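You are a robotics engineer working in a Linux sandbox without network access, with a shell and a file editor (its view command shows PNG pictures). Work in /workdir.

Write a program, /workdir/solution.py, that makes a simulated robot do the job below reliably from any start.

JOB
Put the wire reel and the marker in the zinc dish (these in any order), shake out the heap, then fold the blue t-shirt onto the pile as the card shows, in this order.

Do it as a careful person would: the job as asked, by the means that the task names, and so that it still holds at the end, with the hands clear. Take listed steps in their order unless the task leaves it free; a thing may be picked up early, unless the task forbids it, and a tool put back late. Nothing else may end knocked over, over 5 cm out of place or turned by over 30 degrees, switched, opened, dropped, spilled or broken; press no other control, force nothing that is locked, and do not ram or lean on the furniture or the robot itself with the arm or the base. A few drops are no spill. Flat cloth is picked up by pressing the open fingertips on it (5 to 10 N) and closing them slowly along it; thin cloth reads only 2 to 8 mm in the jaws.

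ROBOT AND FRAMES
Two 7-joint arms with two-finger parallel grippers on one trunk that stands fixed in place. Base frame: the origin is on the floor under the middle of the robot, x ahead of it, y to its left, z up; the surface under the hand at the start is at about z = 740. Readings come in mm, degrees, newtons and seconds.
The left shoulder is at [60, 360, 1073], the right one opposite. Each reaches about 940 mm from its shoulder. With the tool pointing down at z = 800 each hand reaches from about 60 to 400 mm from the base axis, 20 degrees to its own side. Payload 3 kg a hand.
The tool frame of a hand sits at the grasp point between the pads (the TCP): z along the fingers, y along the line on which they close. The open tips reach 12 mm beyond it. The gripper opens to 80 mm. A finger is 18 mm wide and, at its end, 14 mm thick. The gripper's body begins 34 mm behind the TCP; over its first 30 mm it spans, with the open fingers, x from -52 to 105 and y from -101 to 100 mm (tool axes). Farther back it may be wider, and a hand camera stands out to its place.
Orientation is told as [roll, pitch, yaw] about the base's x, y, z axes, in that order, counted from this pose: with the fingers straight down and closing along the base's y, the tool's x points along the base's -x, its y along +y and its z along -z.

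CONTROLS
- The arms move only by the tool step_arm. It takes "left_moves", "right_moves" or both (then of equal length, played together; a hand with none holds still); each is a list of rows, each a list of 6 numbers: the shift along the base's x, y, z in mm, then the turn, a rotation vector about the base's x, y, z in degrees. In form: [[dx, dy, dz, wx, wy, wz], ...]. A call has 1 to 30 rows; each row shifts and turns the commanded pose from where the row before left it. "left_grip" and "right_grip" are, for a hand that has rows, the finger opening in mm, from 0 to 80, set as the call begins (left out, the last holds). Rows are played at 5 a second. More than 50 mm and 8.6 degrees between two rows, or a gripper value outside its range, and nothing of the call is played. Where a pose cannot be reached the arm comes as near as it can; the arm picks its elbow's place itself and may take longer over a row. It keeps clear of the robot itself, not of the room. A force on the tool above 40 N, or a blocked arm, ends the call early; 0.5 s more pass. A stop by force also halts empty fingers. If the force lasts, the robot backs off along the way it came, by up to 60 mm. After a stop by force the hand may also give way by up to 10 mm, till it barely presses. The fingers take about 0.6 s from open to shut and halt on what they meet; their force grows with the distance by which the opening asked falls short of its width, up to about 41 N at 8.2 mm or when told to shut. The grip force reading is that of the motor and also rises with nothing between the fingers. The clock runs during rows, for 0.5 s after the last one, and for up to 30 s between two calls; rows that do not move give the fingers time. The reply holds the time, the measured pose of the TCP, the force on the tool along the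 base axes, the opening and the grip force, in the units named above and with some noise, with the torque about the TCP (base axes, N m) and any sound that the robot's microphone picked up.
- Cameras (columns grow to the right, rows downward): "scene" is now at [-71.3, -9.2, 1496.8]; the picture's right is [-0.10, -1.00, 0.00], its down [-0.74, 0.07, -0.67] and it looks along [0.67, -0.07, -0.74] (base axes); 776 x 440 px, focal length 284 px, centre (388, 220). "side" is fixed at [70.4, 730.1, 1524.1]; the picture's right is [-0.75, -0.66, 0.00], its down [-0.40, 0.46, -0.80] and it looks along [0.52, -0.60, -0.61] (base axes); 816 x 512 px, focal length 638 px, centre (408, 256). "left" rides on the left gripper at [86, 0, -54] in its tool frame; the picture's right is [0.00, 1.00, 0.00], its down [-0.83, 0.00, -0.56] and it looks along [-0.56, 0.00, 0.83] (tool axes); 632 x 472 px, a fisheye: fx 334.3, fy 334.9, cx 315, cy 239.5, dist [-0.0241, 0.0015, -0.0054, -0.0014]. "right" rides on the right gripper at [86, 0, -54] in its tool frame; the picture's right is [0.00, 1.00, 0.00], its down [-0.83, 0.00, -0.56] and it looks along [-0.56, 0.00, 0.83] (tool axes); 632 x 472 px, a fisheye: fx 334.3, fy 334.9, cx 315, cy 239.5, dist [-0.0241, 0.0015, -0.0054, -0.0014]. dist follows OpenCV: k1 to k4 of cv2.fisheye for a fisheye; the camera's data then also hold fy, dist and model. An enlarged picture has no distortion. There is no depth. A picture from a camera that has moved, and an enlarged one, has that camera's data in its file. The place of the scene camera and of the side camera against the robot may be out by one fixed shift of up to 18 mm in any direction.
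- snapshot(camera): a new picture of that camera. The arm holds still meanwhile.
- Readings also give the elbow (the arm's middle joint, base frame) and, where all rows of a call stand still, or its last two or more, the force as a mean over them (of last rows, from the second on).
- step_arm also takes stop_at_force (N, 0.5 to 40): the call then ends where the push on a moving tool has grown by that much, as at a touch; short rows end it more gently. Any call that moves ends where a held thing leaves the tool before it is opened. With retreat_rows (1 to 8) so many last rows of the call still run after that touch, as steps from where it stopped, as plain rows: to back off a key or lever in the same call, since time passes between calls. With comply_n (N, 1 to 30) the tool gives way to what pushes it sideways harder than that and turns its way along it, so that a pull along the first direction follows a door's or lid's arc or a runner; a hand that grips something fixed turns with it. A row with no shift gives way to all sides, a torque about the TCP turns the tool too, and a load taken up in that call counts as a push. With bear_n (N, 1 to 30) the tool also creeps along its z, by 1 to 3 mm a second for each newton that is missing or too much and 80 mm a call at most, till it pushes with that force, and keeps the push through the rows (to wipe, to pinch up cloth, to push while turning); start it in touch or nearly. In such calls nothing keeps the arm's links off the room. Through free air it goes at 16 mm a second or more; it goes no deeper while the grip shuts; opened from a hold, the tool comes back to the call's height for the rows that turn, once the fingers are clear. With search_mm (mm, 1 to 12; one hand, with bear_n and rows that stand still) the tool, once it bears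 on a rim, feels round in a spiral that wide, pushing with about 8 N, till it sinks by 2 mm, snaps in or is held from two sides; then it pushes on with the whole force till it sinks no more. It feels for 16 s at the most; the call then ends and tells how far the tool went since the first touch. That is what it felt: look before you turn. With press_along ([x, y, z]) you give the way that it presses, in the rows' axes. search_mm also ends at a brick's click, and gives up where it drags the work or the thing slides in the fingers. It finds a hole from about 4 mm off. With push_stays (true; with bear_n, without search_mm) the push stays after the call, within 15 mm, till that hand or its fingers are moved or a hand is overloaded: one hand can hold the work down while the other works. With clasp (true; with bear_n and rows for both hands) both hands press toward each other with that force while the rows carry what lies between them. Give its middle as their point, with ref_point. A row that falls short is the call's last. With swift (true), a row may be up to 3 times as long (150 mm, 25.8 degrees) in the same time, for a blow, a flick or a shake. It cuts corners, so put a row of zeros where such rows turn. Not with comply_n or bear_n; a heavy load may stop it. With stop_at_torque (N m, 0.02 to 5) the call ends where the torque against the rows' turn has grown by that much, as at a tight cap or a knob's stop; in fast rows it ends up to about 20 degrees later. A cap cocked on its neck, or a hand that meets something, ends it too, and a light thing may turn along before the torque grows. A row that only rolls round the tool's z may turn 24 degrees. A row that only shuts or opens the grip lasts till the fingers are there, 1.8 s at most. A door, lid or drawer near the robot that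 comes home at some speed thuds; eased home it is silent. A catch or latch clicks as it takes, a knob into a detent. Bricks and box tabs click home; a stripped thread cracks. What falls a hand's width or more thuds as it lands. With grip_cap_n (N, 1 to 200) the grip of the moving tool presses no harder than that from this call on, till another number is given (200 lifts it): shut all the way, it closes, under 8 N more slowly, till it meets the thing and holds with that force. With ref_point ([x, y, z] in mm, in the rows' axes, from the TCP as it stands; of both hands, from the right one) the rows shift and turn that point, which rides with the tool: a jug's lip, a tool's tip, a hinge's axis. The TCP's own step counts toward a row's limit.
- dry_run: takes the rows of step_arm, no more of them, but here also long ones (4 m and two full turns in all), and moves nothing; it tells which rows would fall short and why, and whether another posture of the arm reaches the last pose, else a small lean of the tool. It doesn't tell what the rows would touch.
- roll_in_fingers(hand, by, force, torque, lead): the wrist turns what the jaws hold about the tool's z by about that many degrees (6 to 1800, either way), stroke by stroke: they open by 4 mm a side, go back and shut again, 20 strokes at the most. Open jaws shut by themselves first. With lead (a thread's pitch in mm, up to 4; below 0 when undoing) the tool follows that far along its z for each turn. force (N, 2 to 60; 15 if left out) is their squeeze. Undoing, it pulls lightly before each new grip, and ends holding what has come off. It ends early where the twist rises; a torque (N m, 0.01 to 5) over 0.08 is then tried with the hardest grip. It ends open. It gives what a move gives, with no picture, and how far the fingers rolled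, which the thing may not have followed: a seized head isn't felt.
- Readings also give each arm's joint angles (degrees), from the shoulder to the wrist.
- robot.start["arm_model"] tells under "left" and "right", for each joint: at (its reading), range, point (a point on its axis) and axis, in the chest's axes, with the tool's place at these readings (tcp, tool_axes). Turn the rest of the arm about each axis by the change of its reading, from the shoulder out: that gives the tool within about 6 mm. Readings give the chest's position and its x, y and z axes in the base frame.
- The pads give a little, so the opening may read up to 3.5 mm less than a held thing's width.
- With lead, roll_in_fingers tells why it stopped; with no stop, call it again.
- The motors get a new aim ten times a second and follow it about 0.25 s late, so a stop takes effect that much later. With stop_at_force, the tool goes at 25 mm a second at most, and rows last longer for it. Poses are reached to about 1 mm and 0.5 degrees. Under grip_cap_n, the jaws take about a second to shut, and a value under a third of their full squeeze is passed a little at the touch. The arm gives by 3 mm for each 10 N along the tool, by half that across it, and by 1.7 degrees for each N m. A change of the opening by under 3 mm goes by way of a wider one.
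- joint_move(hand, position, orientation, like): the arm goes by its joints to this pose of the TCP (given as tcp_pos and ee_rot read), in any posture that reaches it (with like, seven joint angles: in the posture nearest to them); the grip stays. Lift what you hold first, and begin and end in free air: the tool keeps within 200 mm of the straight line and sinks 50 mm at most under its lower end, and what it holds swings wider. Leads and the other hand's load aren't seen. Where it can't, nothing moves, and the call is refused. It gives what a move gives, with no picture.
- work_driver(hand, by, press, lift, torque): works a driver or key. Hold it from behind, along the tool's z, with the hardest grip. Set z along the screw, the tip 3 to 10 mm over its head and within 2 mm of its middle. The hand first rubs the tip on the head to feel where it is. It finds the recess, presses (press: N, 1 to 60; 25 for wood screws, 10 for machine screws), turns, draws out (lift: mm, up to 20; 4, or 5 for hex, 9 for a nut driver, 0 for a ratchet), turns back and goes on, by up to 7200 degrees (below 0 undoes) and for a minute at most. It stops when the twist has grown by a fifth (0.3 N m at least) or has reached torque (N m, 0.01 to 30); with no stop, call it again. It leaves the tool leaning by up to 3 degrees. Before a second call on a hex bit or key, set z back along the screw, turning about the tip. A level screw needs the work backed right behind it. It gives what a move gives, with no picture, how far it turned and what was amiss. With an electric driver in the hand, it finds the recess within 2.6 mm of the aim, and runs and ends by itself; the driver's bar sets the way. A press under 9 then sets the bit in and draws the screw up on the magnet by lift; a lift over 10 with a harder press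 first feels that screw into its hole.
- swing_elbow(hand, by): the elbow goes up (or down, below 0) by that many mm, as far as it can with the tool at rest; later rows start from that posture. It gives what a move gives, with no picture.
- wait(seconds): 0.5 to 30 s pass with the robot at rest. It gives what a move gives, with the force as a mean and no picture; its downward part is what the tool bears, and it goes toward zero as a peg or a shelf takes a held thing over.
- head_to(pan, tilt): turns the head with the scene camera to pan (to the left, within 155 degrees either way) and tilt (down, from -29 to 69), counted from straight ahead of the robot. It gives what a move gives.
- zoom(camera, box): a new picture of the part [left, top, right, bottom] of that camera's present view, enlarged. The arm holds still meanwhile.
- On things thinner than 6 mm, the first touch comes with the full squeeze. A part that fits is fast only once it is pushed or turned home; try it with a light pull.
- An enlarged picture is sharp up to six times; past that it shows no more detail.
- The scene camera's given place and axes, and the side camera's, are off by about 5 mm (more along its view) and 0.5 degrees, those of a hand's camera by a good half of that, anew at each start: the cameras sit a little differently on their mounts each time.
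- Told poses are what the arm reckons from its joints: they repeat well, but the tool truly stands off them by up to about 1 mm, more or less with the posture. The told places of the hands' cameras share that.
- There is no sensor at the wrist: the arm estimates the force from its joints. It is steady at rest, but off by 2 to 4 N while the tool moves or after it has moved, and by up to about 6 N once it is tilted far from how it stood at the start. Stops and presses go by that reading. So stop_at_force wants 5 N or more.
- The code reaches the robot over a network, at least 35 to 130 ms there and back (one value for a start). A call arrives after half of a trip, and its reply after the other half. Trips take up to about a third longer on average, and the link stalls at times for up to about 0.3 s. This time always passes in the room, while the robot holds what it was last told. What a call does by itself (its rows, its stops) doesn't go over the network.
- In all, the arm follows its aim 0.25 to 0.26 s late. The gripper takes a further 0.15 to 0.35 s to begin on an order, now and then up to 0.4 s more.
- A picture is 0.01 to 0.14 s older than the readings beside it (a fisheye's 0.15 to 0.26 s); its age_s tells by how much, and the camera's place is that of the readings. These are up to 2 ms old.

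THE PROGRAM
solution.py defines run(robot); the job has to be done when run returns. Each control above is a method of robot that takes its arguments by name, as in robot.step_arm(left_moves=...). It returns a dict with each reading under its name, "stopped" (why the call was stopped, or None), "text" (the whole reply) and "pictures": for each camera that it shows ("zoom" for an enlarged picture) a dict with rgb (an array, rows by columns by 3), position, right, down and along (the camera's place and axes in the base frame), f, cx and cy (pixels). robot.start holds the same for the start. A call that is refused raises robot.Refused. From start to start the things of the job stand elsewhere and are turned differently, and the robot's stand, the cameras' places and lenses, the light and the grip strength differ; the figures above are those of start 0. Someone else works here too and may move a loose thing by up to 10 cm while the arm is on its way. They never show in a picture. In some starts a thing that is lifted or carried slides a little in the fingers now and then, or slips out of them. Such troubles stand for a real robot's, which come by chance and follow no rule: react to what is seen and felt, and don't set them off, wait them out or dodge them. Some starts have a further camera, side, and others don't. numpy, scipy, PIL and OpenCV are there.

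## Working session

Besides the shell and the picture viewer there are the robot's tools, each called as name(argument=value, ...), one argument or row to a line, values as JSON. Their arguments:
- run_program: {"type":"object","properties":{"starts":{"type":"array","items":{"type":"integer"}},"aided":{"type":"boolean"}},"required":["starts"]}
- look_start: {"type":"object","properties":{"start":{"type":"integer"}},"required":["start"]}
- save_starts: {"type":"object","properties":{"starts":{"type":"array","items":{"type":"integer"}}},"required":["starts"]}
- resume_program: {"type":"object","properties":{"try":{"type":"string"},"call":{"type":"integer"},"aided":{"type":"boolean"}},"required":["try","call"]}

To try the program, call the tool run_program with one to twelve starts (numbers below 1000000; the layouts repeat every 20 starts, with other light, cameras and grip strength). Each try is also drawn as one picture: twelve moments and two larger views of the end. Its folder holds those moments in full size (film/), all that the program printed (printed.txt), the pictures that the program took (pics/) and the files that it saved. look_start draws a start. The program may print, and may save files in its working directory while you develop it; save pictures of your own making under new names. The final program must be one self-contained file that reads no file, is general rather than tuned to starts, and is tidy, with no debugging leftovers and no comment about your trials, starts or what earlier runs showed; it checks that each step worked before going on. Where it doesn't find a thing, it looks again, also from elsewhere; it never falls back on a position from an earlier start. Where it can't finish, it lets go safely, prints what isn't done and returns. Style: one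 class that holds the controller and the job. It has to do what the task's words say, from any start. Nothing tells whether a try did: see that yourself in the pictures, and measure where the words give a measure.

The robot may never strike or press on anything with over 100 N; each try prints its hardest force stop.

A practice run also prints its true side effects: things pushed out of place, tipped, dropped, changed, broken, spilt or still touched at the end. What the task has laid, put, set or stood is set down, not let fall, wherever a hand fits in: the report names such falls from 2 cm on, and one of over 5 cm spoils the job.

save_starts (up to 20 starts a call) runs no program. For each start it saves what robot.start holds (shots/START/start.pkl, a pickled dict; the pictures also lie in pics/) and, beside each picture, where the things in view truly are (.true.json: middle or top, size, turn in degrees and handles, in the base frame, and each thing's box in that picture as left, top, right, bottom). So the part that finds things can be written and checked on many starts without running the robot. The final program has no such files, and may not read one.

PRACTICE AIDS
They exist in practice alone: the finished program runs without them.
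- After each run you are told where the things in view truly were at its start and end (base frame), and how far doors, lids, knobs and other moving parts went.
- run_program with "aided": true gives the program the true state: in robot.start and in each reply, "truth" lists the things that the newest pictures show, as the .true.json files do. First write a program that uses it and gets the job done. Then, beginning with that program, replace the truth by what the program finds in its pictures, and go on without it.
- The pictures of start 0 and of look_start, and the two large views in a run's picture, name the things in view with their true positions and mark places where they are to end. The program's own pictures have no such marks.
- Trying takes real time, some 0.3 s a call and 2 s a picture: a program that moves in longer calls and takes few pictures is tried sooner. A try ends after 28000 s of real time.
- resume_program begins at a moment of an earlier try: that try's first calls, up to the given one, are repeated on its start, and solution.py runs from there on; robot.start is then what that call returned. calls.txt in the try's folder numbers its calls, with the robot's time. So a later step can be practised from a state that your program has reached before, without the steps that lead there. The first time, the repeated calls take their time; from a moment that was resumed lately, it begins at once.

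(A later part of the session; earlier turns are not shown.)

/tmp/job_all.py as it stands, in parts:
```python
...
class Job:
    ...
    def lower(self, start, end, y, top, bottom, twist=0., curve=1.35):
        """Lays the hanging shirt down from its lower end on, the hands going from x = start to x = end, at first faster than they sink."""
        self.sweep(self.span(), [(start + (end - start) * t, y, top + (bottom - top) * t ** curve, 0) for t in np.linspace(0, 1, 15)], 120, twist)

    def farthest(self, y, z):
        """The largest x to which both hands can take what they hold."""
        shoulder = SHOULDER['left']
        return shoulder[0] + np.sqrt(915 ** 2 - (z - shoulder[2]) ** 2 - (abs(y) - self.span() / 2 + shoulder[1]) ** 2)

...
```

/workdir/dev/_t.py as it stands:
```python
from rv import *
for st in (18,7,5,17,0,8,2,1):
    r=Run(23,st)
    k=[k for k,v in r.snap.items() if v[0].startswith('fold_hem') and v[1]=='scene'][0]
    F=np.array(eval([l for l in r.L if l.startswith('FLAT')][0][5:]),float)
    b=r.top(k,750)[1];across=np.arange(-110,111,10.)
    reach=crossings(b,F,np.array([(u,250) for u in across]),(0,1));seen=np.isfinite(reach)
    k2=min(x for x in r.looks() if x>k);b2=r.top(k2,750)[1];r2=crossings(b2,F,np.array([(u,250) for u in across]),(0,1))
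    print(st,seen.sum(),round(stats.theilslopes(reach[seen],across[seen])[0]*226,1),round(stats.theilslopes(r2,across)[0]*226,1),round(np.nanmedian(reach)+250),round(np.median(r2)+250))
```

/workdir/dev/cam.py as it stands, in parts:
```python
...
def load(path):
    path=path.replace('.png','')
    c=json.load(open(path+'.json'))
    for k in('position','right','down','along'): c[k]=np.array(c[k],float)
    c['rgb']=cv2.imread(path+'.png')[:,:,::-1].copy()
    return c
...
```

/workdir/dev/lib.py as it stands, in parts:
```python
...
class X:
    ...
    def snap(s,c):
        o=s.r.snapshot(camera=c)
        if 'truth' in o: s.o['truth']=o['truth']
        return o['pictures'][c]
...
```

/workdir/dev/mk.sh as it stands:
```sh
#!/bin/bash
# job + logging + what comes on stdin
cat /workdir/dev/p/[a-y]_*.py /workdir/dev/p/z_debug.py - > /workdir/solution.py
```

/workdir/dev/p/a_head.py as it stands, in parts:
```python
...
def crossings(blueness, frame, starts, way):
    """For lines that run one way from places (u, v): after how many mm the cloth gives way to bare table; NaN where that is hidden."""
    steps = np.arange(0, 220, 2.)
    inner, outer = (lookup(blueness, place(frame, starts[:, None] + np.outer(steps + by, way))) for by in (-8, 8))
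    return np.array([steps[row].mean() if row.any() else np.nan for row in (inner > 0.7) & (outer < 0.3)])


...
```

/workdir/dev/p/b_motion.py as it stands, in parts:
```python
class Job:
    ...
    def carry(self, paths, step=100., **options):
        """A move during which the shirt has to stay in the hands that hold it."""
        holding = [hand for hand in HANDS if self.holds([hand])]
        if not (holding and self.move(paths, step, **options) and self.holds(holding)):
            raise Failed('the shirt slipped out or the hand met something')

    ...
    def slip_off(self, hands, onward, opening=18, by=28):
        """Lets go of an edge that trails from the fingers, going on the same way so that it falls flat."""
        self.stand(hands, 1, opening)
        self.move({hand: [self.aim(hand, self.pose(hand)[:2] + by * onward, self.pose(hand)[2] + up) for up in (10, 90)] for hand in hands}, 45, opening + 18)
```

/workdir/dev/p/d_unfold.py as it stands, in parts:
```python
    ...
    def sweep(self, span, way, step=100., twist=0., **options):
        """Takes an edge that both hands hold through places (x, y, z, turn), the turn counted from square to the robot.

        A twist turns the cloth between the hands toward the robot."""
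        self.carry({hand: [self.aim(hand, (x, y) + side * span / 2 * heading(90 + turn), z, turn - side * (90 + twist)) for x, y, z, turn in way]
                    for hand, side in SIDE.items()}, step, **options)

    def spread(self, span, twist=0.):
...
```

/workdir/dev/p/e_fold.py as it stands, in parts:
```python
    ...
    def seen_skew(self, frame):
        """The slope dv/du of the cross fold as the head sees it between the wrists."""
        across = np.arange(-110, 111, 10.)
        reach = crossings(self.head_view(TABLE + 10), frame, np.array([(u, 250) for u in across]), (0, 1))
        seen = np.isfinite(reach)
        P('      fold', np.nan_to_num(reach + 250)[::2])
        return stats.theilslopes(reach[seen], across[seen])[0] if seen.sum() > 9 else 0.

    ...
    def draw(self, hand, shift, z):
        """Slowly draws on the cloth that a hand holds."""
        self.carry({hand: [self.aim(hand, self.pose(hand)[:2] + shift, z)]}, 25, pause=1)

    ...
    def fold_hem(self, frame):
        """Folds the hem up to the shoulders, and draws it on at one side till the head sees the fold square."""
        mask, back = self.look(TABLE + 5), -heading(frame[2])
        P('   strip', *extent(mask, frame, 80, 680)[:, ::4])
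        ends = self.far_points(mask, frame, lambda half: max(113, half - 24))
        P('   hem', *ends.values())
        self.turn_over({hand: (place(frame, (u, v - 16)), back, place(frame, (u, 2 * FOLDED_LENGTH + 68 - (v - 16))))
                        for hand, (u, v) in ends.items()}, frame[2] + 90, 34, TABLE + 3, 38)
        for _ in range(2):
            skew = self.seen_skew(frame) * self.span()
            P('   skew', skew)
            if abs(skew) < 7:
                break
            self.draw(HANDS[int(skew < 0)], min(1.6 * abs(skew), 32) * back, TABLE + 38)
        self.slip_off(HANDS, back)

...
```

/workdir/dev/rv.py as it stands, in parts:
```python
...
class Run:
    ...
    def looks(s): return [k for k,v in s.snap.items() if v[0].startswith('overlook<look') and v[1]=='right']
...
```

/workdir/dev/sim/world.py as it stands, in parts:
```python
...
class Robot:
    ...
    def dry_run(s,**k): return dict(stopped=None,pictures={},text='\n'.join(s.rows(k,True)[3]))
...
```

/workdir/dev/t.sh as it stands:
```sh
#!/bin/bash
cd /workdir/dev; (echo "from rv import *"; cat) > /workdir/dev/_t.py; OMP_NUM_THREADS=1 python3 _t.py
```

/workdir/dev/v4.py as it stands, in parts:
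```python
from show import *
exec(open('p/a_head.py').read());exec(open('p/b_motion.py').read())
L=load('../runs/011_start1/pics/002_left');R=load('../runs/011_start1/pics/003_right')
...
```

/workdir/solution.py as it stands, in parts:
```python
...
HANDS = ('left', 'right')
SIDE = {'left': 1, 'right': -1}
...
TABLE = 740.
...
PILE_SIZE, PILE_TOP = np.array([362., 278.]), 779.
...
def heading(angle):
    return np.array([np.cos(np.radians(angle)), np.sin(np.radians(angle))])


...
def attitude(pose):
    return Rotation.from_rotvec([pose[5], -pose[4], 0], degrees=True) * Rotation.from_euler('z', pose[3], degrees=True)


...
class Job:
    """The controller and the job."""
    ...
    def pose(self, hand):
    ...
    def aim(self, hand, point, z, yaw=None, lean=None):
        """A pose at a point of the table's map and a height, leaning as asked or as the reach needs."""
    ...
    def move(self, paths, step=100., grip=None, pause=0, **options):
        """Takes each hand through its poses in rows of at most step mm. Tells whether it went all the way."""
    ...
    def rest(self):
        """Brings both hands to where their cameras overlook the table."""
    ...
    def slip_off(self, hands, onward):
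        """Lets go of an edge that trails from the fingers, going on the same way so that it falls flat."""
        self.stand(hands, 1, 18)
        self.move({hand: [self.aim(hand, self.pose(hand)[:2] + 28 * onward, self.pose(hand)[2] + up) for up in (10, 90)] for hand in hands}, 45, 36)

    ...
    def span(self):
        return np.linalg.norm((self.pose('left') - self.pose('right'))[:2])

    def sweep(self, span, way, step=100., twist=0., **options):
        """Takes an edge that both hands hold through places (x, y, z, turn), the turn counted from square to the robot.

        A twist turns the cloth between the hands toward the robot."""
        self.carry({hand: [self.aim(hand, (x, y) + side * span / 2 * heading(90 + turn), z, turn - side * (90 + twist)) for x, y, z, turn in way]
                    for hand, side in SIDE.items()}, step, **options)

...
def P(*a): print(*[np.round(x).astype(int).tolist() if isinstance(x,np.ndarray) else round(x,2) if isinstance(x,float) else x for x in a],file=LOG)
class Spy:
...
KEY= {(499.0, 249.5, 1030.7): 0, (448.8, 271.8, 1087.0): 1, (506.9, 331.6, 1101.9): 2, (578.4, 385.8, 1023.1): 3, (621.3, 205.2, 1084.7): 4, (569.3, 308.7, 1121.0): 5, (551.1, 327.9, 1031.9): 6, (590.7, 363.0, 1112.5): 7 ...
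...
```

```bash
cd /workdir/dev; ./t.sh <<'E'
for st in (18,7,5,17,0,8,2,1):
    r=Run(23,st)
    k=[k for k,v in r.snap.items() if v[0].startswith('fold_hem') and v[1]=='scene'][0]
    F=np.array(eval([l for l in r.L if l.startswith('FLAT')][0][5:]),float)
    b=r.top(k,750)[1];across=np.arange(-110,111,10.)
    reach=crossings(b,F,np.array([(u,250) for u in across]),(0,1));seen=np.isfinite(reach)
    k2=min(x for x in r.looks() if x>k);b2=r.top(k2,750)[1];r2=crossings(b2,F,np.array([(u,250) for u in across]),(0,1));s2=np.isfinite(r2)
    print(st,seen.sum(),round(stats.theilslopes(reach[seen],across[seen])[0]*226,1),round(stats.theilslopes(r2[s2],across[s2])[0]*226,1),round(np.nanmedian(reach)+250),round(np.nanmedian(r2)+250))
    print('   ',np.nan_to_num(reach+250).astype(int)[::2],np.nan_to_num(r2+250).astype(int)[::2])
    # calibration on the strip's far end, from the last head picture of the flat shirt
    k0=[k for k,v in r.snap.items() if v[0].startswith('seen_sides')][0];kl=max(x for x in r.looks() if x<k0)
    a=[crossings(r.top(x,745)[1],F,np.array([(u,560) for u in across]),(0,1)) for x in (k0,kl)];d=a[0]-a[1];ok=np.isfinite(d)
    print('   calib',ok.sum(),np.polyfit(across[ok],d[ok],1)*[226,1] if ok.sum()>4 else '')
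E
```

```text
18 22 22.6 24.1 370 358
    [  0 365 366 368 370 371 370 370 373 380 388 395] [343 346 349 352 355 356 358 359 360 363 366 369]
   calib 23 [ 1.60790514 10.95652174]
7 22 14.1 0.0 393 363
    [  0 385 387 390 393 393 394 397 398 397 390 381] [349 359 361 364 365 367 367 365 365 362 354 346]
   calib 23 [ 2.1215415  24.60869565]
5 20 -22.6 -21.2 342 346
    [346 348 347 344 342 342 340 337 334 330   0   0] [346 350 352 350 348 348 346 344 342 338 335 330]
   calib 23 [ -5.04703557 -14.47826087]
17 20 -10.5 -1.9 336 345
    [  0   0 338 335 336 338 338 336 334 333 331 328] [341 343 345 345 345 345 346 345 344 343 342 340]
   calib 23 [ -7.39189723 -19.47826087]
0 21 16.0 5.6 362 350
    [  0 355 357 360 361 363 364 366 367 367 362   0] [346 347 349 350 351 352 353 353 353 348 345   0]
   calib 19 [ 5.11902151 -1.74876344]
8 21 5.8 14.1 375 350
    [  0 367 372 375 377 376 375 374 373 373 378 381] [331 336 342 347 348 349 350 350 350 351 352 354]
   calib 14 [ 0.50358696 29.19836957]
2 22 5.0 10.6 366 340
    [  0 362 363 364 366 368 368 368 368 366 366 368] [329 330 334 338 340 342 342 342 342 340 340 341]
   calib 23 [-1.85355731 34.34782609]
1 18 1.4 9.4 358 335
    [  0   0 355 356 357 358 358 358 358 358 357   0] [327 330 331 333 334 336 336 337 338 338 335 335]
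   calib 18 [-2.70314151 19.7868191 ]
```

```bash
cd /workdir/dev; python3 - <<'E'
s=open('p/e_fold.py').read()
a=s[s.index("        for _ in range(2):\n            skew"):s.index("        self.slip_off(HANDS, back)")]
s=s.replace(a,'''        skew = self.seen_skew(frame) * self.span()
        P('   skew', skew)
        if abs(skew) > 12:
            self.draw(HANDS[int(skew < 0)], min(1.4 * abs(skew), 40) * back, TABLE + 38)
''')
open('p/e_fold.py','w').write(s)
E
tail -c 700 expG.py | head -c 100; grep -n "^KEY" /workdir/solution.py | cut -c1-100; grep "^KEY" /workdir/solution.py > key.py; wc key.py
cat > expI.py <<'E'
def run(robot):
    r=Spy(robot);j=Job(r);st=KEY[tuple(robot.start['left_tcp_pos'])]
    half,py={18:(76,-325),7:(66,-325),5:(95,-325),4:(76,-400)}[st];lane=-70 if st==4 else 0;j.lane=lane
    def dry(paths):
        rows={}
        for h,ps in paths.items():
            ps=np.vstack([j.pose(h),ps]);rows[h+'_moves']=[[*map(float,(q-p)[:3]),*map(float,(attitude(q)*attitude(p).inv()).as_rotvec(degrees=True))] for p,q in zip(ps,ps[1:])]
        print('DRY',robot.dry_run(**rows)['text'][:700])
    def show(n): print(n,*[(h,np.round(j.pose(h)).tolist(),np.round(j.now[h+'_joint angles']).tolist(),np.round(j.now[h+'_elbow']).tolist()) for h in HANDS],j.now['stopped'],[l for l in j.now['text'].split('\n') if not l.startswith(('left','right','chest','head','time'))])
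    j.rest()
    j.move({h:[j.aim(h,(530,lane+half*s),990,-90*s)] for h,s in SIDE.items()},140,42);show('above')
    dry({h:[[530,lane+half*s,z,-90*s,l,0] for z,l in ((900,0),(790,-8),(757,-8),(757,-17),(850,0))] for h,s in SIDE.items()})
    j.carry=lambda p,step=100.,**o:j.move(p,step,**o)
    high=PILE_TOP+405;start=min(655,j.farthest(py,high))
    j.sweep(2*half,[((530+start)/2,lane,1020,0),(start,lane,high,0),(start,py,high,0)],70,pause=1);show('over')
    top=PILE_TOP+330;bottom=PILE_TOP+34;end=318
    way=[(start+(end-start)*t,py,top+(bottom-top)*t**1.2,0) for t in np.linspace(0,1,15)]
    j.sweep(2*half,way[:8],120);show('half')
    j.sweep(2*half,way[8:],120);show('down')
    j.slip_off(HANDS,heading(180),26,40);show('off')
    j.rest();show('rest')
E
cat expI.py key.py | ./mk.sh; python3 -m py_compile ../solution.py
```

```text
.cap=5600;F=j.shake_out();P('FLAT',F);r.cap=7800
            try:
                j.fold_sides(F);j.1031:KEY= {(499.0, 249.5, 1030.7): 0, (448.8, 271.8, 1087.0): 1, (506.9, 331.6, 1101.9): 2, (578.4, 
  1  81 556 key.py
```

```bash
cd /workdir; python3 - <<'E'
import json
for s in (18,7,5,4):
    T=json.load(open(f'shots/{s}/pics/000_scene.true.json'))['things']
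    print(s,[(t['name'],[round(x) for x in t.get('centre',t.get('top',[0]))],t.get('top_z')) for t in T if t['name'] in('blue t-shirt','marker','wire reel')])
E
```

```text
18 [('wire reel', [386, 72, 754], None), ('marker', [469, -391, 749], None), ('blue t-shirt', [541, -136, 784], 884.0)]
7 [('wire reel', [416, 174, 754], None), ('marker', [474, -283, 749], None), ('blue t-shirt', [496, -53, 784], 884.0)]
5 [('wire reel', [431, 153, 754], None), ('marker', [397, -280, 749], None), ('blue t-shirt', [541, -36, 784], 884.0)]
4 [('wire reel', [457, -33, 754], None), ('marker', [430, -502, 749], None), ('blue t-shirt', [496, -253, 784], 884.0)]
```

run_program(
  starts=[18,7,5,4],
  aided=true,
)

```text
start 18: the program ran to its end; ended at 16 s after 9 calls; force stops 0; side effects: none; picture: runs/024_start18/film.png
truly, at the start (base frame, mm): wire reel middle [386.0, 72.0, 754.0], turned 49.0 degrees; odds dish top [763.0, -625.0, 744.0], turned -90.0 degrees; marker middle [469.0, -391.0, 749.0], turned 72.0 degrees; blue t-shirt middle [541.0, -136.0, 784.0], its own corners (two of the hem, then the upper outer ends) [[533.0, -43.0, 743.0], [559.0, -147.0, 742.0], [415.0, -56.0, 752.0], [600.0, -68.0, 741.0]], the middle of its top edge [509.0, -246.0, 744.0], 12% lying open; red towel middle [677.0, 370.0, 760.0], its own corners [[638.0, 365.0, 741.0], [599.0, 300.0, 762.0], [626.0, 327.0, 772.0], [707.0, 493.0, 741.0]], 25% lying open
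truly, at the end (base frame, mm): wire reel middle [386.0, 72.0, 754.0], turned 49.0 degrees; odds dish top [763.0, -625.0, 744.0], turned -90.0 degrees; marker middle [469.0, -391.0, 749.0], turned 72.0 degrees; blue t-shirt middle [541.0, -136.0, 784.0], its own corners (two of the hem, then the upper outer ends) [[533.0, -43.0, 743.0], [559.0, -147.0, 742.0], [415.0, -56.0, 752.0], [600.0, -68.0, 741.0]], the middle of its top edge [509.0, -246.0, 744.0], 12% lying open
above ('left', [528.0, 76.0, 993.0, -90.0, 0.0, 0.0], [19.0, 6.0, 12.0, 124.0, -2.0, 51.0, -58.0], [159.0, 307.0, 1380.0]) ('right', [528.0, -75.0, 993.0, 90.0, -0.0, -0.0], [24.0, 6.0, 7.0, 124.0, -1.0, 51.0, -58.0], [158.0, -305.0, 1380.0]) None []
DRY every row is in reach
over ('left', [657.0, -247.0, 1182.0, -90.0, 24.0, -24.0], [27.0, 47.0, 37.0, 51.0, -33.0, 55.0, -33.0], [284.0, 191.0, 1240.0]) ('right', [657.0, -402.0, 1183.0, 90.0, 0.0, -0.0], [2.0, 6.0, -6.0, 94.0, 1.0, 79.0, -94.0], [177.0, -365.0, 1378.0]) None []
half ('left', [487.0, -250.0, 979.0, -90.0, -0.0, -0.0], [30.0, 47.0, 38.0, 70.0, -28.0, 71.0, -22.0], [273.0, 177.0, 1239.0]) ('right', [486.0, -401.0, 979.0, 90.0, 0.0, -0.0], [1.0, -13.0, -6.0, 148.0, -2.0, 45.0, -94.0], [70.0, -369.0, 1399.0]) None []
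down ('left', [399.0, -249.0, 898.0, -90.0, -0.0, -0.0], [30.0, 44.0, 38.0, 90.0, -30.0, 57.0, -13.0], [264.0, 181.0, 1255.0]) ('right', [390.0, -402.0, 887.0, 90.0, -4.0, 0.0], [7.0, -14.0, -16.0, 165.0, -8.0, 33.0, -92.0], [63.0, -382.0, 1399.0]) None []
off ('left', [388.0, -249.0, 900.0, -90.0, -0.0, -0.0], [30.0, 44.0, 40.0, 91.0, -31.0, 57.0, -11.0], [263.0, 184.0, 1258.0]) ('right', [350.0, -401.0, 898.0, 90.0, -14.0, 2.0], [6.0, -19.0, -16.0, 165.0, -7.0, 47.0, -93.0], [37.0, -386.0, 1398.0]) None []
rest ('left', [329.0, 209.0, 1400.0, -0.0, 0.0, 0.0], [-6.0, -36.0, 18.0, 100.0, 12.0, 114.0, 14.0], [-59.0, 322.0, 1375.0]) ('right', [330.0, -211.0, 1399.0, -0.0, -0.0, -0.0], [-9.0, -37.0, 20.0, 100.0, 12.0, 115.0, 12.0], [-61.0, -313.0, 1373.0]) None []

start 7: the program ran to its end; ended at 27 s after 10 calls; force stops 0; side effects: none; picture: runs/024_start7/film.png
truly, at the start (base frame, mm): wire reel middle [416.0, 174.0, 754.0], turned 64.0 degrees; odds dish top [763.0, -525.0, 744.0], turned -90.0 degrees; marker middle [474.0, -283.0, 749.0], turned 51.0 degrees; blue t-shirt middle [496.0, -53.0, 784.0], its own corners (two of the hem, then the upper outer ends) [[503.0, -147.0, 743.0], [477.0, -43.0, 742.0], [621.0, -134.0, 752.0], [436.0, -122.0, 741.0]], the middle of its top edge [527.0, 56.0, 744.0], 12% lying open; red towel middle [677.0, 470.0, 760.0], its own corners [[639.0, 465.0, 741.0], [599.0, 400.0, 762.0], [626.0, 426.0, 772.0], [707.0, 592.0, 741.0]], 25% lying open; bent rod middle [625.0, 632.0, 762.0], turned -88.0 degrees
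truly, at the end (base frame, mm): wire reel middle [416.0, 174.0, 754.0], turned 64.0 degrees; odds dish top [763.0, -525.0, 744.0], turned -90.0 degrees; marker middle [474.0, -283.0, 749.0], turned 51.0 degrees; blue t-shirt middle [496.0, -53.0, 784.0], its own corners (two of the hem, then the upper outer ends) [[503.0, -147.0, 743.0], [477.0, -43.0, 742.0], [621.0, -134.0, 752.0], [436.0, -122.0, 741.0]], the middle of its top edge [527.0, 56.0, 744.0], 12% lying open
above ('left', [528.0, 65.0, 992.0, -90.0, -0.0, 0.0], [-25.0, 12.0, 58.0, 122.0, -13.0, 52.0, -49.0], [188.0, 341.0, 1373.0]) ('right', [529.0, -66.0, 992.0, 90.0, 0.0, -0.0], [34.0, 6.0, -2.0, 123.0, -0.0, 51.0, -58.0], [159.0, -297.0, 1378.0]) None []
DRY every row is in reach
over ('left', [656.0, -259.0, 1182.0, -90.0, 25.0, -26.0], [20.0, 55.0, 58.0, 49.0, -54.0, 58.0, -27.0], [301.0, 196.0, 1219.0]) ('right', [656.0, -391.0, 1182.0, 90.0, -0.0, 0.0], [11.0, 7.0, -15.0, 94.0, 2.0, 80.0, -94.0], [178.0, -359.0, 1378.0]) None []
half ('left', [486.0, -259.0, 980.0, -90.0, 0.0, -0.0], [22.0, 58.0, 59.0, 66.0, -48.0, 79.0, -15.0], [303.0, 185.0, 1203.0]) ('right', [485.0, -390.0, 979.0, 90.0, 0.0, -0.0], [13.0, -14.0, -17.0, 148.0, -6.0, 45.0, -90.0], [66.0, -383.0, 1399.0]) None []
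down ('left', [408.0, -259.0, 906.0, -90.0, 0.0, -0.0], [19.0, 57.0, 58.0, 84.0, -50.0, 68.0, -4.0], [309.0, 198.0, 1209.0]) ('right', [391.0, -392.0, 888.0, 90.0, -4.0, 1.0], [61.0, -43.0, -78.0, 161.0, -57.0, 52.0, -55.0], [34.0, -575.0, 1317.0]) None []
off ('left', [368.0, -258.0, 996.0, -90.0, -0.0, 0.0], [17.0, 50.0, 66.0, 86.0, -46.0, 74.0, -2.0], [290.0, 211.0, 1251.0]) ('right', [350.0, -392.0, 978.0, 90.0, -6.0, 1.0], [47.0, -58.0, -56.0, 163.0, -45.0, 74.0, -59.0], [-57.0, -586.0, 1278.0]) None []
rest ('left', [330.0, 210.0, 1400.0, -0.0, 0.0, -0.0], [10.0, -34.0, 10.0, 100.0, 6.0, 113.0, 21.0], [-50.0, 364.0, 1381.0]) ('right', [330.0, -210.0, 1399.0, -0.0, -0.0, 0.0], [37.0, -33.0, -4.0, 100.0, -2.0, 113.0, 32.0], [-19.0, -426.0, 1383.0]) None []

start 5: the program ran to its end; ended at 18 s after 9 calls; force stops 0; side effects: none; picture: runs/024_start5/film.png
truly, at the start (base frame, mm): wire reel middle [431.0, 153.0, 754.0], turned 69.0 degrees; odds dish top [763.0, -525.0, 744.0], turned -90.0 degrees; marker middle [397.0, -280.0, 749.0], turned 59.0 degrees; blue t-shirt middle [541.0, -36.0, 784.0], its own corners (two of the hem, then the upper outer ends) [[533.0, 57.0, 743.0], [559.0, -47.0, 742.0], [415.0, 44.0, 752.0], [600.0, 32.0, 741.0]], the middle of its top edge [509.0, -146.0, 744.0], 12% lying open; red towel middle [677.0, 470.0, 760.0], its own corners [[638.0, 465.0, 741.0], [599.0, 400.0, 762.0], [626.0, 427.0, 772.0], [707.0, 593.0, 741.0]], 25% lying open
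truly, at the end (base frame, mm): wire reel middle [431.0, 153.0, 754.0], turned 69.0 degrees; odds dish top [763.0, -525.0, 744.0], turned -90.0 degrees; marker middle [397.0, -280.0, 749.0], turned 59.0 degrees; blue t-shirt middle [541.0, -36.0, 784.0], its own corners (two of the hem, then the upper outer ends) [[533.0, 57.0, 743.0], [559.0, -47.0, 742.0], [415.0, 44.0, 752.0], [600.0, 32.0, 741.0]], the middle of its top edge [509.0, -146.0, 744.0], 12% lying open
above ('left', [528.0, 94.0, 992.0, -90.0, -0.0, 0.0], [22.0, 4.0, 7.0, 126.0, -1.0, 50.0, -60.0], [153.0, 311.0, 1382.0]) ('right', [528.0, -94.0, 992.0, 90.0, -0.0, -0.0], [31.0, 4.0, -2.0, 126.0, 0.0, 51.0, -61.0], [152.0, -307.0, 1382.0]) None []
DRY every row is in reach
over ('left', [657.0, -229.0, 1182.0, -90.0, 22.0, -21.0], [38.0, 41.0, 11.0, 53.0, -9.0, 56.0, -42.0], [261.0, 180.0, 1257.0]) ('right', [657.0, -421.0, 1182.0, 90.0, 0.0, 0.0], [7.0, 7.0, -14.0, 94.0, 2.0, 79.0, -97.0], [178.0, -365.0, 1377.0]) None []
half ('left', [486.0, -230.0, 981.0, -90.0, 0.0, 0.0], [45.0, 38.0, 13.0, 78.0, -9.0, 66.0, -31.0], [229.0, 165.0, 1273.0]) ('right', [486.0, -420.0, 981.0, 90.0, -0.0, -0.0], [11.0, -13.0, -19.0, 147.0, -6.0, 46.0, -93.0], [68.0, -386.0, 1398.0]) None []
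down ('left', [318.0, -230.0, 813.0, -90.0, 0.0, 0.0], [55.0, 38.0, 12.0, 105.0, -12.0, 38.0, -16.0], [194.0, 138.0, 1272.0]) ('right', [318.0, -420.0, 812.0, 90.0, -20.0, 4.0], [11.0, -0.0, -24.0, 166.0, -1.0, 34.0, -103.0], [138.0, -379.0, 1390.0]) None []
off ('left', [279.0, -230.0, 902.0, -90.0, -0.0, 0.0], [56.0, 27.0, 15.0, 109.0, -9.0, 46.0, -14.0], [163.0, 172.0, 1320.0]) ('right', [279.0, -420.0, 902.0, 90.0, -29.0, 8.0], [6.0, -21.0, -24.0, 166.0, -8.0, 64.0, -99.0], [21.0, -397.0, 1395.0]) None []
rest ('left', [329.0, 210.0, 1400.0, 0.0, 0.0, 0.0], [32.0, -33.0, -2.0, 100.0, -1.0, 112.0, 31.0], [-27.0, 418.0, 1383.0]) ('right', [330.0, -210.0, 1400.0, 0.0, -0.0, 0.0], [-11.0, -37.0, 20.0, 100.0, 13.0, 115.0, 11.0], [-60.0, -307.0, 1372.0]) None []

start 4: the program ran to its end; ended at 16 s after 9 calls; force stops 0; side effects: none; picture: runs/024_start4/film.png
truly, at the start (base frame, mm): wire reel middle [457.0, -33.0, 754.0], turned 98.0 degrees; odds dish top [763.0, -725.0, 744.0], turned -90.0 degrees; marker middle [430.0, -502.0, 749.0], turned 76.0 degrees; blue t-shirt middle [496.0, -253.0, 784.0], its own corners (two of the hem, then the upper outer ends) [[503.0, -347.0, 743.0], [477.0, -243.0, 742.0], [621.0, -334.0, 752.0], [436.0, -322.0, 741.0]], the middle of its top edge [527.0, -144.0, 744.0], 12% lying open; red towel middle [677.0, 270.0, 760.0], its own corners [[639.0, 265.0, 741.0], [599.0, 200.0, 762.0], [626.0, 226.0, 772.0], [707.0, 392.0, 741.0]], 25% lying open; bent rod middle [625.0, 432.0, 762.0], turned -88.0 degrees; clamp strap middle [503.0, 439.0, 756.0], turned 2.0 degrees; bent rod middle [625.0, 514.0, 762.0], turned -92.0 degrees; wing nut middle [426.0, 439.0, 759.0], turned -50.0 degrees
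truly, at the end (base frame, mm): wire reel middle [457.0, -33.0, 754.0], turned 98.0 degrees; odds dish top [763.0, -725.0, 744.0], turned -90.0 degrees; marker middle [430.0, -502.0, 749.0], turned 76.0 degrees; blue t-shirt middle [496.0, -253.0, 784.0], its own corners (two of the hem, then the upper outer ends) [[503.0, -347.0, 743.0], [477.0, -243.0, 742.0], [621.0, -334.0, 752.0], [436.0, -322.0, 741.0]], the middle of its top edge [527.0, -144.0, 744.0], 12% lying open
above ('left', [529.0, 6.0, 990.0, -90.0, -0.0, 0.0], [26.0, 12.0, 11.0, 116.0, -3.0, 53.0, -51.0], [183.0, 281.0, 1365.0]) ('right', [530.0, -146.0, 990.0, 90.0, -0.0, -0.0], [23.0, 1.0, 2.0, 131.0, 0.0, 49.0, -66.0], [138.0, -325.0, 1388.0]) None []
DRY every row is in reach
over ('left', [656.0, -323.0, 1185.0, -90.0, 36.0, -41.0], [35.0, 53.0, 28.0, 48.0, -32.0, 29.0, -28.0], [281.0, 158.0, 1205.0]) ('right', [655.0, -475.0, 1184.0, 90.0, 0.0, 0.0], [1.0, 8.0, -13.0, 92.0, 2.0, 80.0, -102.0], [185.0, -377.0, 1374.0]) None []
half ('left', [486.0, -324.0, 980.0, -90.0, 7.0, -10.0], [40.0, 52.0, 31.0, 62.0, -28.0, 60.0, -21.0], [257.0, 140.0, 1213.0]) ('right', [486.0, -476.0, 980.0, 90.0, 0.0, -0.0], [-2.0, -11.0, -14.0, 146.0, -4.0, 45.0, -103.0], [77.0, -380.0, 1399.0]) None []
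down ('left', [460.0, -325.0, 955.0, -90.0, 4.0, -7.0], [42.0, 53.0, 30.0, 62.0, -27.0, 63.0, -19.0], [253.0, 133.0, 1206.0]) ('right', [439.0, -476.0, 935.0, 90.0, 0.0, -0.0], [-3.0, -13.0, -15.0, 156.0, -6.0, 37.0, -103.0], [65.0, -381.0, 1399.0]) None []
off ('left', [420.0, -325.0, 1045.0, -90.0, 4.0, -7.0], [42.0, 44.0, 33.0, 66.0, -24.0, 68.0, -17.0], [231.0, 147.0, 1253.0]) ('right', [398.0, -476.0, 1024.0, 90.0, 0.0, -0.0], [-5.0, -32.0, -14.0, 156.0, -9.0, 55.0, -102.0], [-40.0, -370.0, 1384.0]) None []
rest ('left', [329.0, 140.0, 1400.0, 0.0, -0.0, -0.0], [10.0, -29.0, 17.0, 96.0, 9.0, 112.0, 29.0], [-27.0, 351.0, 1388.0]) ('right', [330.0, -280.0, 1400.0, -0.0, -0.0, 0.0], [-23.0, -41.0, 18.0, 102.0, 14.0, 117.0, -3.0], [-65.0, -278.0, 1363.0]) None []
```

```bash
cd /workdir; grep -h -A1 "^#6" runs/024_start*/log.txt | cut -c1-460
```

```text
#6 t12.2|13 slip_off 1  l:399,-249,898 F1,0,0 w26.0 r[0,0,-90] q[30,44,38,90,-30,57,-13] r:390,-401,888 F0,1,0 w26.0 r[4,0,90] q[7,-14,-16,165,-8,33,-92]
#7 t13.5|14 slip_off 3  l:388,-249,900 F2,2,0 w43.9 r[0,0,-90] q[30,44,40,91,-31,57,-11] r:350,-401,898 F2,2,-1 w43.9 r[14,-2,90] q[6,-19,-16,165,-7,47,-93]
--
#6 t12.2|11 slip_off 1  l:460,-325,955 F0,0,-1 w26.1 r[4,-6,-90] q[42,53,30,62,-27,63,-19] r:439,-476,935 F-1,-1,0 w26.1 r[0,0,90] q[-3,-13,-15,156,-6,37,-103]
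#7 t13.4|12 slip_off 3  l:420,-325,1045 F-1,-1,-1 w43.9 r[4,-7,-90] q[42,44,33,66,-24,68,-17] r:398,-476,1024 F1,-1,-1 w43.9 r[0,0,90] q[-5,-32,-14,156,-9,55,-102]
--
#6 t12.3|10 slip_off 1  l:318,-230,813 F0,1,0 w25.9 r[0,0,-90] q[55,38,12,105,-12,38,-16] r:318,-420,812 F-1,-2,-1 w25.9 r[20,-4,90] q[11,0,-24,166,-1,34,-103]
#7 t14.2|12 slip_off 3  l:279,-230,902 F0,1,1 w44.0 r[0,0,-90] q[56,27,15,109,-9,46,-14] r:279,-420,902 F-1,1,-2 w44.0 r[29,-8,88] q[6,-21,-24,166,-8,64,-99]
--
#6 t15.5|13 slip_off 1  l:408,-258,906 F1,2,-2 w26.0 r[0,0,-90] q[19,57,58,84,-50,68,-4] r:391,-392,888 F1,2,-1 w26.0 r[4,0,90] q[61,-43,-78,161,-57,52,-55]
#7 t16.8|14 slip_off 3  l:368,-258,996 F0,0,-1 w44.0 r[0,0,-90] q[17,50,66,86,-46,74,-2] r:350,-392,978 F0,0,0 w44.0 r[6,-1,90] q[47,-58,-56,163,-45,74,-59]
```

View /workdir/runs/024_start18/film.png

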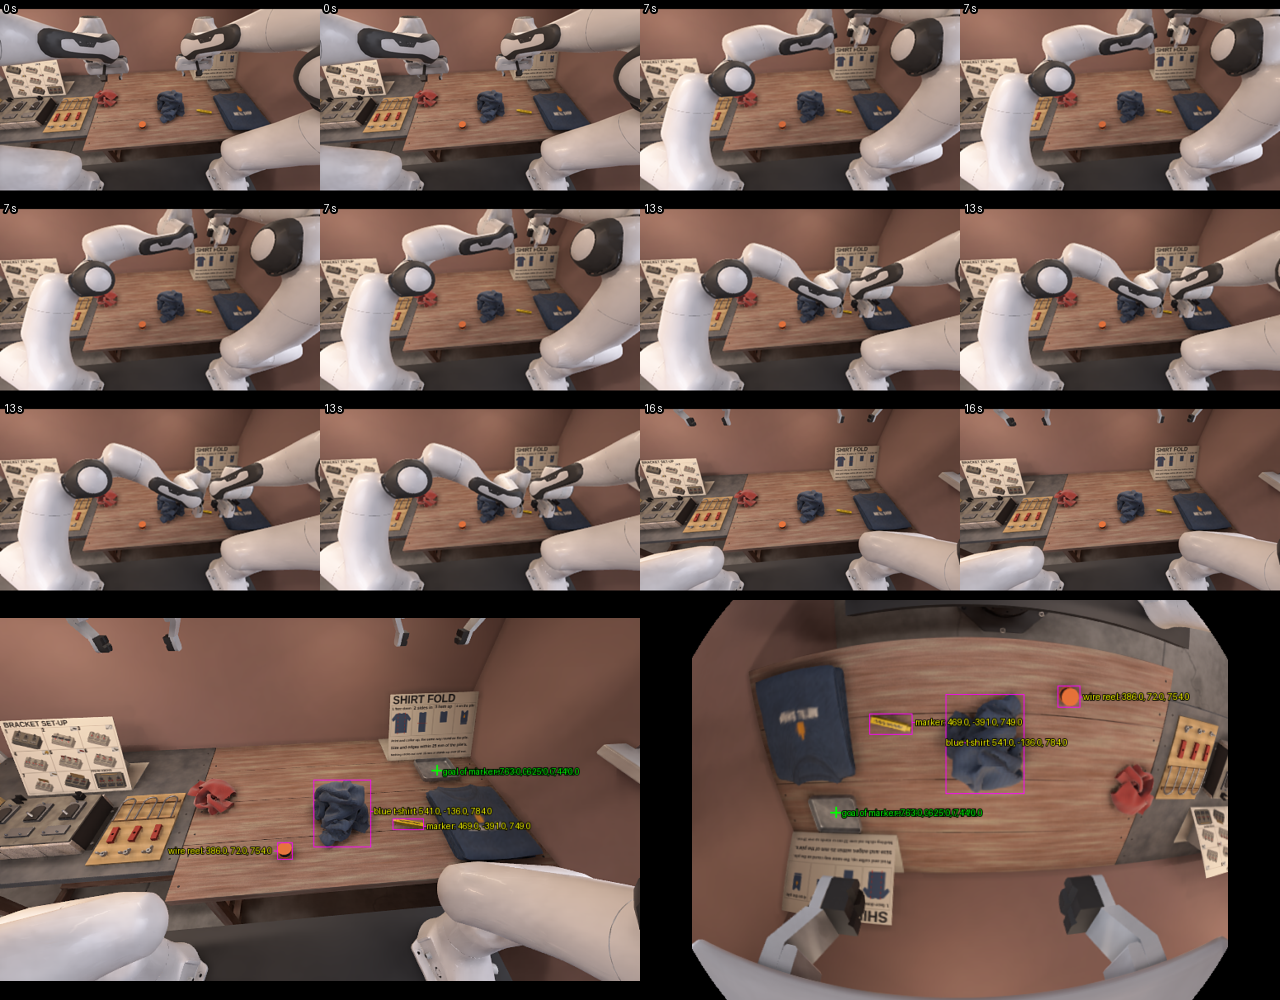

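```bash
cd /workdir/dev; python3 - <<'E'
def sub(f,a,b,n=1):
    s=open(f).read();assert s.count(a)>=1,(f,a);open(f,'w').write(s.replace(a,b) if n==0 else s.replace(a,b,n))
B,D='p/b_motion.py','p/d_unfold.py'
sub(D,'''        A twist turns the cloth between the hands toward the robot."""
        self.carry({hand: [self.aim(hand, (x, y) + side * span / 2 * heading(90 + turn), z, turn - side * (90 + twist)) for x, y, z, turn in way]
                    for hand, side in SIDE.items()}, step, **options)
''','''        A twist turns the cloth between the hands toward the robot. At a narrow span the wrists lean apart."""
        paths = {}
        for hand, side in SIDE.items():
            poses = np.array([self.aim(hand, (x, y) + side * span / 2 * heading(90 + turn), z, turn - side * (90 + twist)) for x, y, z, turn in way])
            poses[:, 5] = -side * np.maximum(-side * poses[:, 5], (215 - span) / 6)
            paths[hand] = poses
        self.carry(paths, step, **options)
''')
sub(B,'''        self.move({hand: [self.aim(hand, self.pose(hand)[:2] + by * onward, self.pose(hand)[2] + up) for up in (10, 90)] for hand in hands}, 45, opening + 18)
''','''        poses = {hand: self.pose(hand) for hand in hands}
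        self.move({hand: [np.r_[self.aim(hand, pose[:2] + by * onward, pose[2] + up)[:5], pose[5]] for up in (10, 90)] for hand, pose in poses.items()},
                  45, opening + 18)
''')
sub('expI.py',"{18:(76,-325),7:(66,-325),5:(95,-325),4:(76,-400)}","{18:(76,-325),7:(68,-325),5:(90,-345),4:(76,-400),0:(76,-300),8:(90,-400)}")
sub('expI.py',"end=318","end=300")
sub('expI.py',"print('DRY',robot.dry_run(**rows)['text'][:700])","print('DRY',robot.dry_run(**rows)['text'][:200])")
sub('expI.py',"def show(n): print(n,","def show(n):\n      if n in('over','down','off'): print(n,")
E
cat expI.py key.py | ./mk.sh; python3 -m py_compile ../solution.py
```

```text
(no output)
```

run_program(
  starts=[18,7,5,4],
  aided=true,
)

```text
start 18: the program ran to its end; ended at 18 s after 9 calls; force stops 0; side effects: none; picture: runs/025_start18/film.png
truly, at the start (base frame, mm): wire reel middle [386.0, 72.0, 754.0], turned 49.0 degrees; odds dish top [763.0, -625.0, 744.0], turned -90.0 degrees; marker middle [469.0, -391.0, 749.0], turned 72.0 degrees; blue t-shirt middle [541.0, -136.0, 784.0], its own corners (two of the hem, then the upper outer ends) [[533.0, -43.0, 743.0], [559.0, -147.0, 742.0], [415.0, -56.0, 752.0], [600.0, -68.0, 741.0]], the middle of its top edge [509.0, -246.0, 744.0], 12% lying open; red towel middle [677.0, 370.0, 760.0], its own corners [[638.0, 365.0, 741.0], [599.0, 300.0, 762.0], [626.0, 327.0, 772.0], [707.0, 493.0, 741.0]], 25% lying open
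truly, at the end (base frame, mm): wire reel middle [386.0, 72.0, 754.0], turned 49.0 degrees; odds dish top [763.0, -625.0, 744.0], turned -90.0 degrees; marker middle [469.0, -391.0, 749.0], turned 72.0 degrees; blue t-shirt middle [541.0, -136.0, 784.0], its own corners (two of the hem, then the upper outer ends) [[533.0, -43.0, 743.0], [559.0, -147.0, 742.0], [415.0, -56.0, 752.0], [600.0, -68.0, 741.0]], the middle of its top edge [509.0, -246.0, 744.0], 12% lying open
DRY every row is in reach
over ('left', [655.0, -248.0, 1184.0, -90.0, 24.0, -24.0], [39.0, 42.0, 12.0, 52.0, -10.0, 52.0, -40.0], [261.0, 175.0, 1252.0]) ('right', [655.0, -401.0, 1184.0, 90.0, 0.0, 11.0], [-2.0, 7.0, -6.0, 93.0, 12.0, 82.0, -100.0], [180.0, -372.0, 1377.0]) None []
down ('left', [300.0, -249.0, 813.0, -90.0, 0.0, -10.0], [55.0, 37.0, 13.0, 110.0, -10.0, 24.0, -17.0], [193.0, 141.0, 1275.0]) ('right', [299.0, -401.0, 813.0, 90.0, -26.0, 11.0], [-4.0, 0.0, -8.0, 165.0, 8.0, 42.0, -109.0], [143.0, -377.0, 1388.0]) None []
off ('left', [261.0, -250.0, 903.0, -90.0, -0.0, -10.0], [54.0, 25.0, 17.0, 114.0, -7.0, 32.0, -15.0], [160.0, 177.0, 1325.0]) ('right', [259.0, -401.0, 902.0, 90.0, -35.0, 11.0], [-5.0, -18.0, -9.0, 166.0, -0.0, 70.0, -102.0], [37.0, -371.0, 1399.0]) None []

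start 7: the program ran to its end; ended at 20 s after 9 calls; force stops 0; side effects: none; picture: runs/025_start7/film.png
truly, at the start (base frame, mm): wire reel middle [416.0, 174.0, 754.0], turned 64.0 degrees; odds dish top [763.0, -525.0, 744.0], turned -90.0 degrees; marker middle [474.0, -283.0, 749.0], turned 51.0 degrees; blue t-shirt middle [496.0, -53.0, 784.0], its own corners (two of the hem, then the upper outer ends) [[503.0, -147.0, 743.0], [477.0, -43.0, 742.0], [621.0, -134.0, 752.0], [436.0, -122.0, 741.0]], the middle of its top edge [527.0, 56.0, 744.0], 12% lying open; red towel middle [677.0, 470.0, 760.0], its own corners [[639.0, 465.0, 741.0], [599.0, 400.0, 762.0], [626.0, 426.0, 772.0], [707.0, 592.0, 741.0]], 25% lying open; bent rod middle [625.0, 632.0, 762.0], turned -88.0 degrees
truly, at the end (base frame, mm): wire reel middle [416.0, 174.0, 754.0], turned 64.0 degrees; odds dish top [763.0, -525.0, 744.0], turned -90.0 degrees; marker middle [474.0, -283.0, 749.0], turned 51.0 degrees; blue t-shirt middle [496.0, -53.0, 784.0], its own corners (two of the hem, then the upper outer ends) [[503.0, -147.0, 743.0], [477.0, -43.0, 742.0], [621.0, -134.0, 752.0], [436.0, -122.0, 741.0]], the middle of its top edge [527.0, 56.0, 744.0], 12% lying open
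DRY every row is in reach
over ('left', [655.0, -258.0, 1184.0, -90.0, 25.0, -26.0], [27.0, 48.0, 39.0, 50.0, -35.0, 54.0, -32.0], [285.0, 188.0, 1236.0]) ('right', [653.0, -396.0, 1183.0, 90.0, -0.0, 13.0], [6.0, 7.0, -14.0, 94.0, 15.0, 82.0, -101.0], [179.0, -369.0, 1377.0]) None []
down ('left', [300.0, -257.0, 814.0, -90.0, -0.0, -13.0], [33.0, 45.0, 35.0, 108.0, -40.0, 27.0, 2.0], [261.0, 172.0, 1249.0]) ('right', [299.0, -392.0, 813.0, 90.0, -26.0, 13.0], [8.0, 1.0, -19.0, 165.0, 11.0, 43.0, -111.0], [145.0, -375.0, 1388.0]) None []
off ('left', [259.0, -258.0, 903.0, -90.0, -0.0, -13.0], [30.0, 34.0, 44.0, 113.0, -33.0, 33.0, 2.0], [227.0, 200.0, 1303.0]) ('right', [260.0, -394.0, 902.0, 90.0, -35.0, 13.0], [4.0, -19.0, -19.0, 165.0, -1.0, 70.0, -101.0], [34.0, -389.0, 1397.0]) None []

start 5: the program ran to its end; ended at 18 s after 9 calls; force stops 0; side effects: none; picture: runs/025_start5/film.png
truly, at the start (base frame, mm): wire reel middle [431.0, 153.0, 754.0], turned 69.0 degrees; odds dish top [763.0, -525.0, 744.0], turned -90.0 degrees; marker middle [397.0, -280.0, 749.0], turned 59.0 degrees; blue t-shirt middle [541.0, -36.0, 784.0], its own corners (two of the hem, then the upper outer ends) [[533.0, 57.0, 743.0], [559.0, -47.0, 742.0], [415.0, 44.0, 752.0], [600.0, 32.0, 741.0]], the middle of its top edge [509.0, -146.0, 744.0], 12% lying open; red towel middle [677.0, 470.0, 760.0], its own corners [[638.0, 465.0, 741.0], [599.0, 400.0, 762.0], [626.0, 427.0, 772.0], [707.0, 593.0, 741.0]], 25% lying open
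truly, at the end (base frame, mm): wire reel middle [431.0, 153.0, 754.0], turned 69.0 degrees; odds dish top [763.0, -525.0, 744.0], turned -90.0 degrees; marker middle [397.0, -280.0, 749.0], turned 59.0 degrees; blue t-shirt middle [541.0, -36.0, 784.0], its own corners (two of the hem, then the upper outer ends) [[533.0, 57.0, 743.0], [559.0, -47.0, 742.0], [415.0, 44.0, 752.0], [600.0, 32.0, 741.0]], the middle of its top edge [509.0, -146.0, 744.0], 12% lying open
DRY every row is in reach
over ('left', [655.0, -255.0, 1184.0, -90.0, 24.0, -24.0], [41.0, 45.0, 10.0, 48.0, -9.0, 54.0, -41.0], [262.0, 165.0, 1240.0]) ('right', [655.0, -435.0, 1185.0, 90.0, -0.0, 6.0], [4.0, 8.0, -14.0, 92.0, 8.0, 82.0, -101.0], [184.0, -371.0, 1375.0]) None []
down ('left', [300.0, -256.0, 813.0, -90.0, -0.0, -6.0], [57.0, 39.0, 12.0, 106.0, -9.0, 31.0, -16.0], [187.0, 132.0, 1269.0]) ('right', [300.0, -435.0, 813.0, 90.0, -23.0, 7.0], [5.0, -0.0, -23.0, 166.0, 0.0, 39.0, -107.0], [137.0, -385.0, 1389.0]) None []
off ('left', [258.0, -256.0, 902.0, -90.0, -0.0, -6.0], [58.0, 27.0, 15.0, 110.0, -7.0, 38.0, -14.0], [156.0, 167.0, 1318.0]) ('right', [260.0, -435.0, 902.0, 90.0, -30.0, 7.0], [1.0, -23.0, -22.0, 168.0, -11.0, 66.0, -100.0], [7.0, -392.0, 1394.0]) None []

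start 4: the program ran to its end; ended at 20 s after 10 calls; force stops 0; side effects: none; picture: runs/025_start4/film.png
truly, at the start (base frame, mm): wire reel middle [457.0, -33.0, 754.0], turned 98.0 degrees; odds dish top [763.0, -725.0, 744.0], turned -90.0 degrees; marker middle [430.0, -502.0, 749.0], turned 76.0 degrees; blue t-shirt middle [496.0, -253.0, 784.0], its own corners (two of the hem, then the upper outer ends) [[503.0, -347.0, 743.0], [477.0, -243.0, 742.0], [621.0, -334.0, 752.0], [436.0, -322.0, 741.0]], the middle of its top edge [527.0, -144.0, 744.0], 12% lying open; red towel middle [677.0, 270.0, 760.0], its own corners [[639.0, 265.0, 741.0], [599.0, 200.0, 762.0], [626.0, 226.0, 772.0], [707.0, 392.0, 741.0]], 25% lying open; bent rod middle [625.0, 432.0, 762.0], turned -88.0 degrees; clamp strap middle [503.0, 439.0, 756.0], turned 2.0 degrees; bent rod middle [625.0, 514.0, 762.0], turned -92.0 degrees; wing nut middle [426.0, 439.0, 759.0], turned -50.0 degrees
truly, at the end (base frame, mm): wire reel middle [457.0, -33.0, 754.0], turned 98.0 degrees; odds dish top [763.0, -725.0, 744.0], turned -90.0 degrees; marker middle [430.0, -502.0, 749.0], turned 76.0 degrees; blue t-shirt middle [496.0, -253.0, 784.0], its own corners (two of the hem, then the upper outer ends) [[503.0, -347.0, 743.0], [477.0, -243.0, 742.0], [621.0, -334.0, 752.0], [436.0, -322.0, 741.0]], the middle of its top edge [527.0, -144.0, 744.0], 12% lying open
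DRY every row is in reach
over ('left', [657.0, -323.0, 1182.0, -90.0, 36.0, -41.0], [45.0, 50.0, 8.0, 49.0, -10.0, 26.0, -37.0], [262.0, 144.0, 1212.0]) ('right', [656.0, -477.0, 1183.0, 90.0, -0.0, 11.0], [-3.0, 10.0, -13.0, 89.0, 13.0, 84.0, -107.0], [195.0, -385.0, 1369.0]) None []
down ('left', [300.0, -324.0, 813.0, -90.0, 0.0, -10.0], [62.0, 47.0, 10.0, 92.0, -6.0, 32.0, -17.0], [183.0, 102.0, 1231.0]) ('right', [299.0, -476.0, 813.0, 90.0, -18.0, 10.0], [-8.0, -0.0, -18.0, 166.0, 2.0, 35.0, -118.0], [133.0, -396.0, 1389.0]) None []
off ('left', [261.0, -324.0, 902.0, -90.0, 0.0, -10.0], [50.0, 38.0, 27.0, 96.0, -20.0, 40.0, -5.0], [195.0, 142.0, 1275.0]) ('right', [259.0, -476.0, 903.0, 90.0, -24.0, 10.0], [-12.0, -23.0, -18.0, 168.0, -10.0, 62.0, -110.0], [3.0, -374.0, 1394.0]) None []
```

```bash
cd /workdir/dev; cat > expI.py <<'E'
def run(robot):
    r=Spy(robot);j=Job(r);st=KEY[tuple(robot.start['left_tcp_pos'])]
    half,py,cap,end={18:(76,-325,12,300),7:(76,-325,5,300),5:(76,-360,12,300),0:(76,-325,12,325)}[st];lane=0;j.lane=lane
    ln=j.lean_needed;j.lean_needed=lambda h,p:max(-cap,ln(h,p))
    def show(n): print(n,*[(h[0],np.round(j.pose(h)).astype(int).tolist(),np.round(j.now[h+'_joint angles']).astype(int).tolist(),np.round(j.now[h+'_elbow']).astype(int).tolist()) for h in HANDS[1:]],j.now['stopped'],j.now['time_s'])
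    j.rest()
    j.move({h:[j.aim(h,(530,lane+half*s),990,-90*s)] for h,s in SIDE.items()},140,42)
    j.carry=lambda p,step=100.,**o:j.move(p,step,**o)
    high=PILE_TOP+405;start=min(655,j.farthest(py,high))
    j.sweep(2*half,[((530+start)/2,lane,1020,0),(start,lane,high,0),(start,py,high,0)],70,pause=1);show('over')
    j.lower(start,end,py,PILE_TOP+330,PILE_TOP+34,curve=1.2);show('down')
    j.slip_off(HANDS,heading(180),26,32);show('off')
    j.rest();show('rest')
    print(robot.start['arm_model']['right']['range'])
E
cat expI.py key.py | ./mk.sh; python3 -m py_compile ../solution.py
```

```text
(no output)
```

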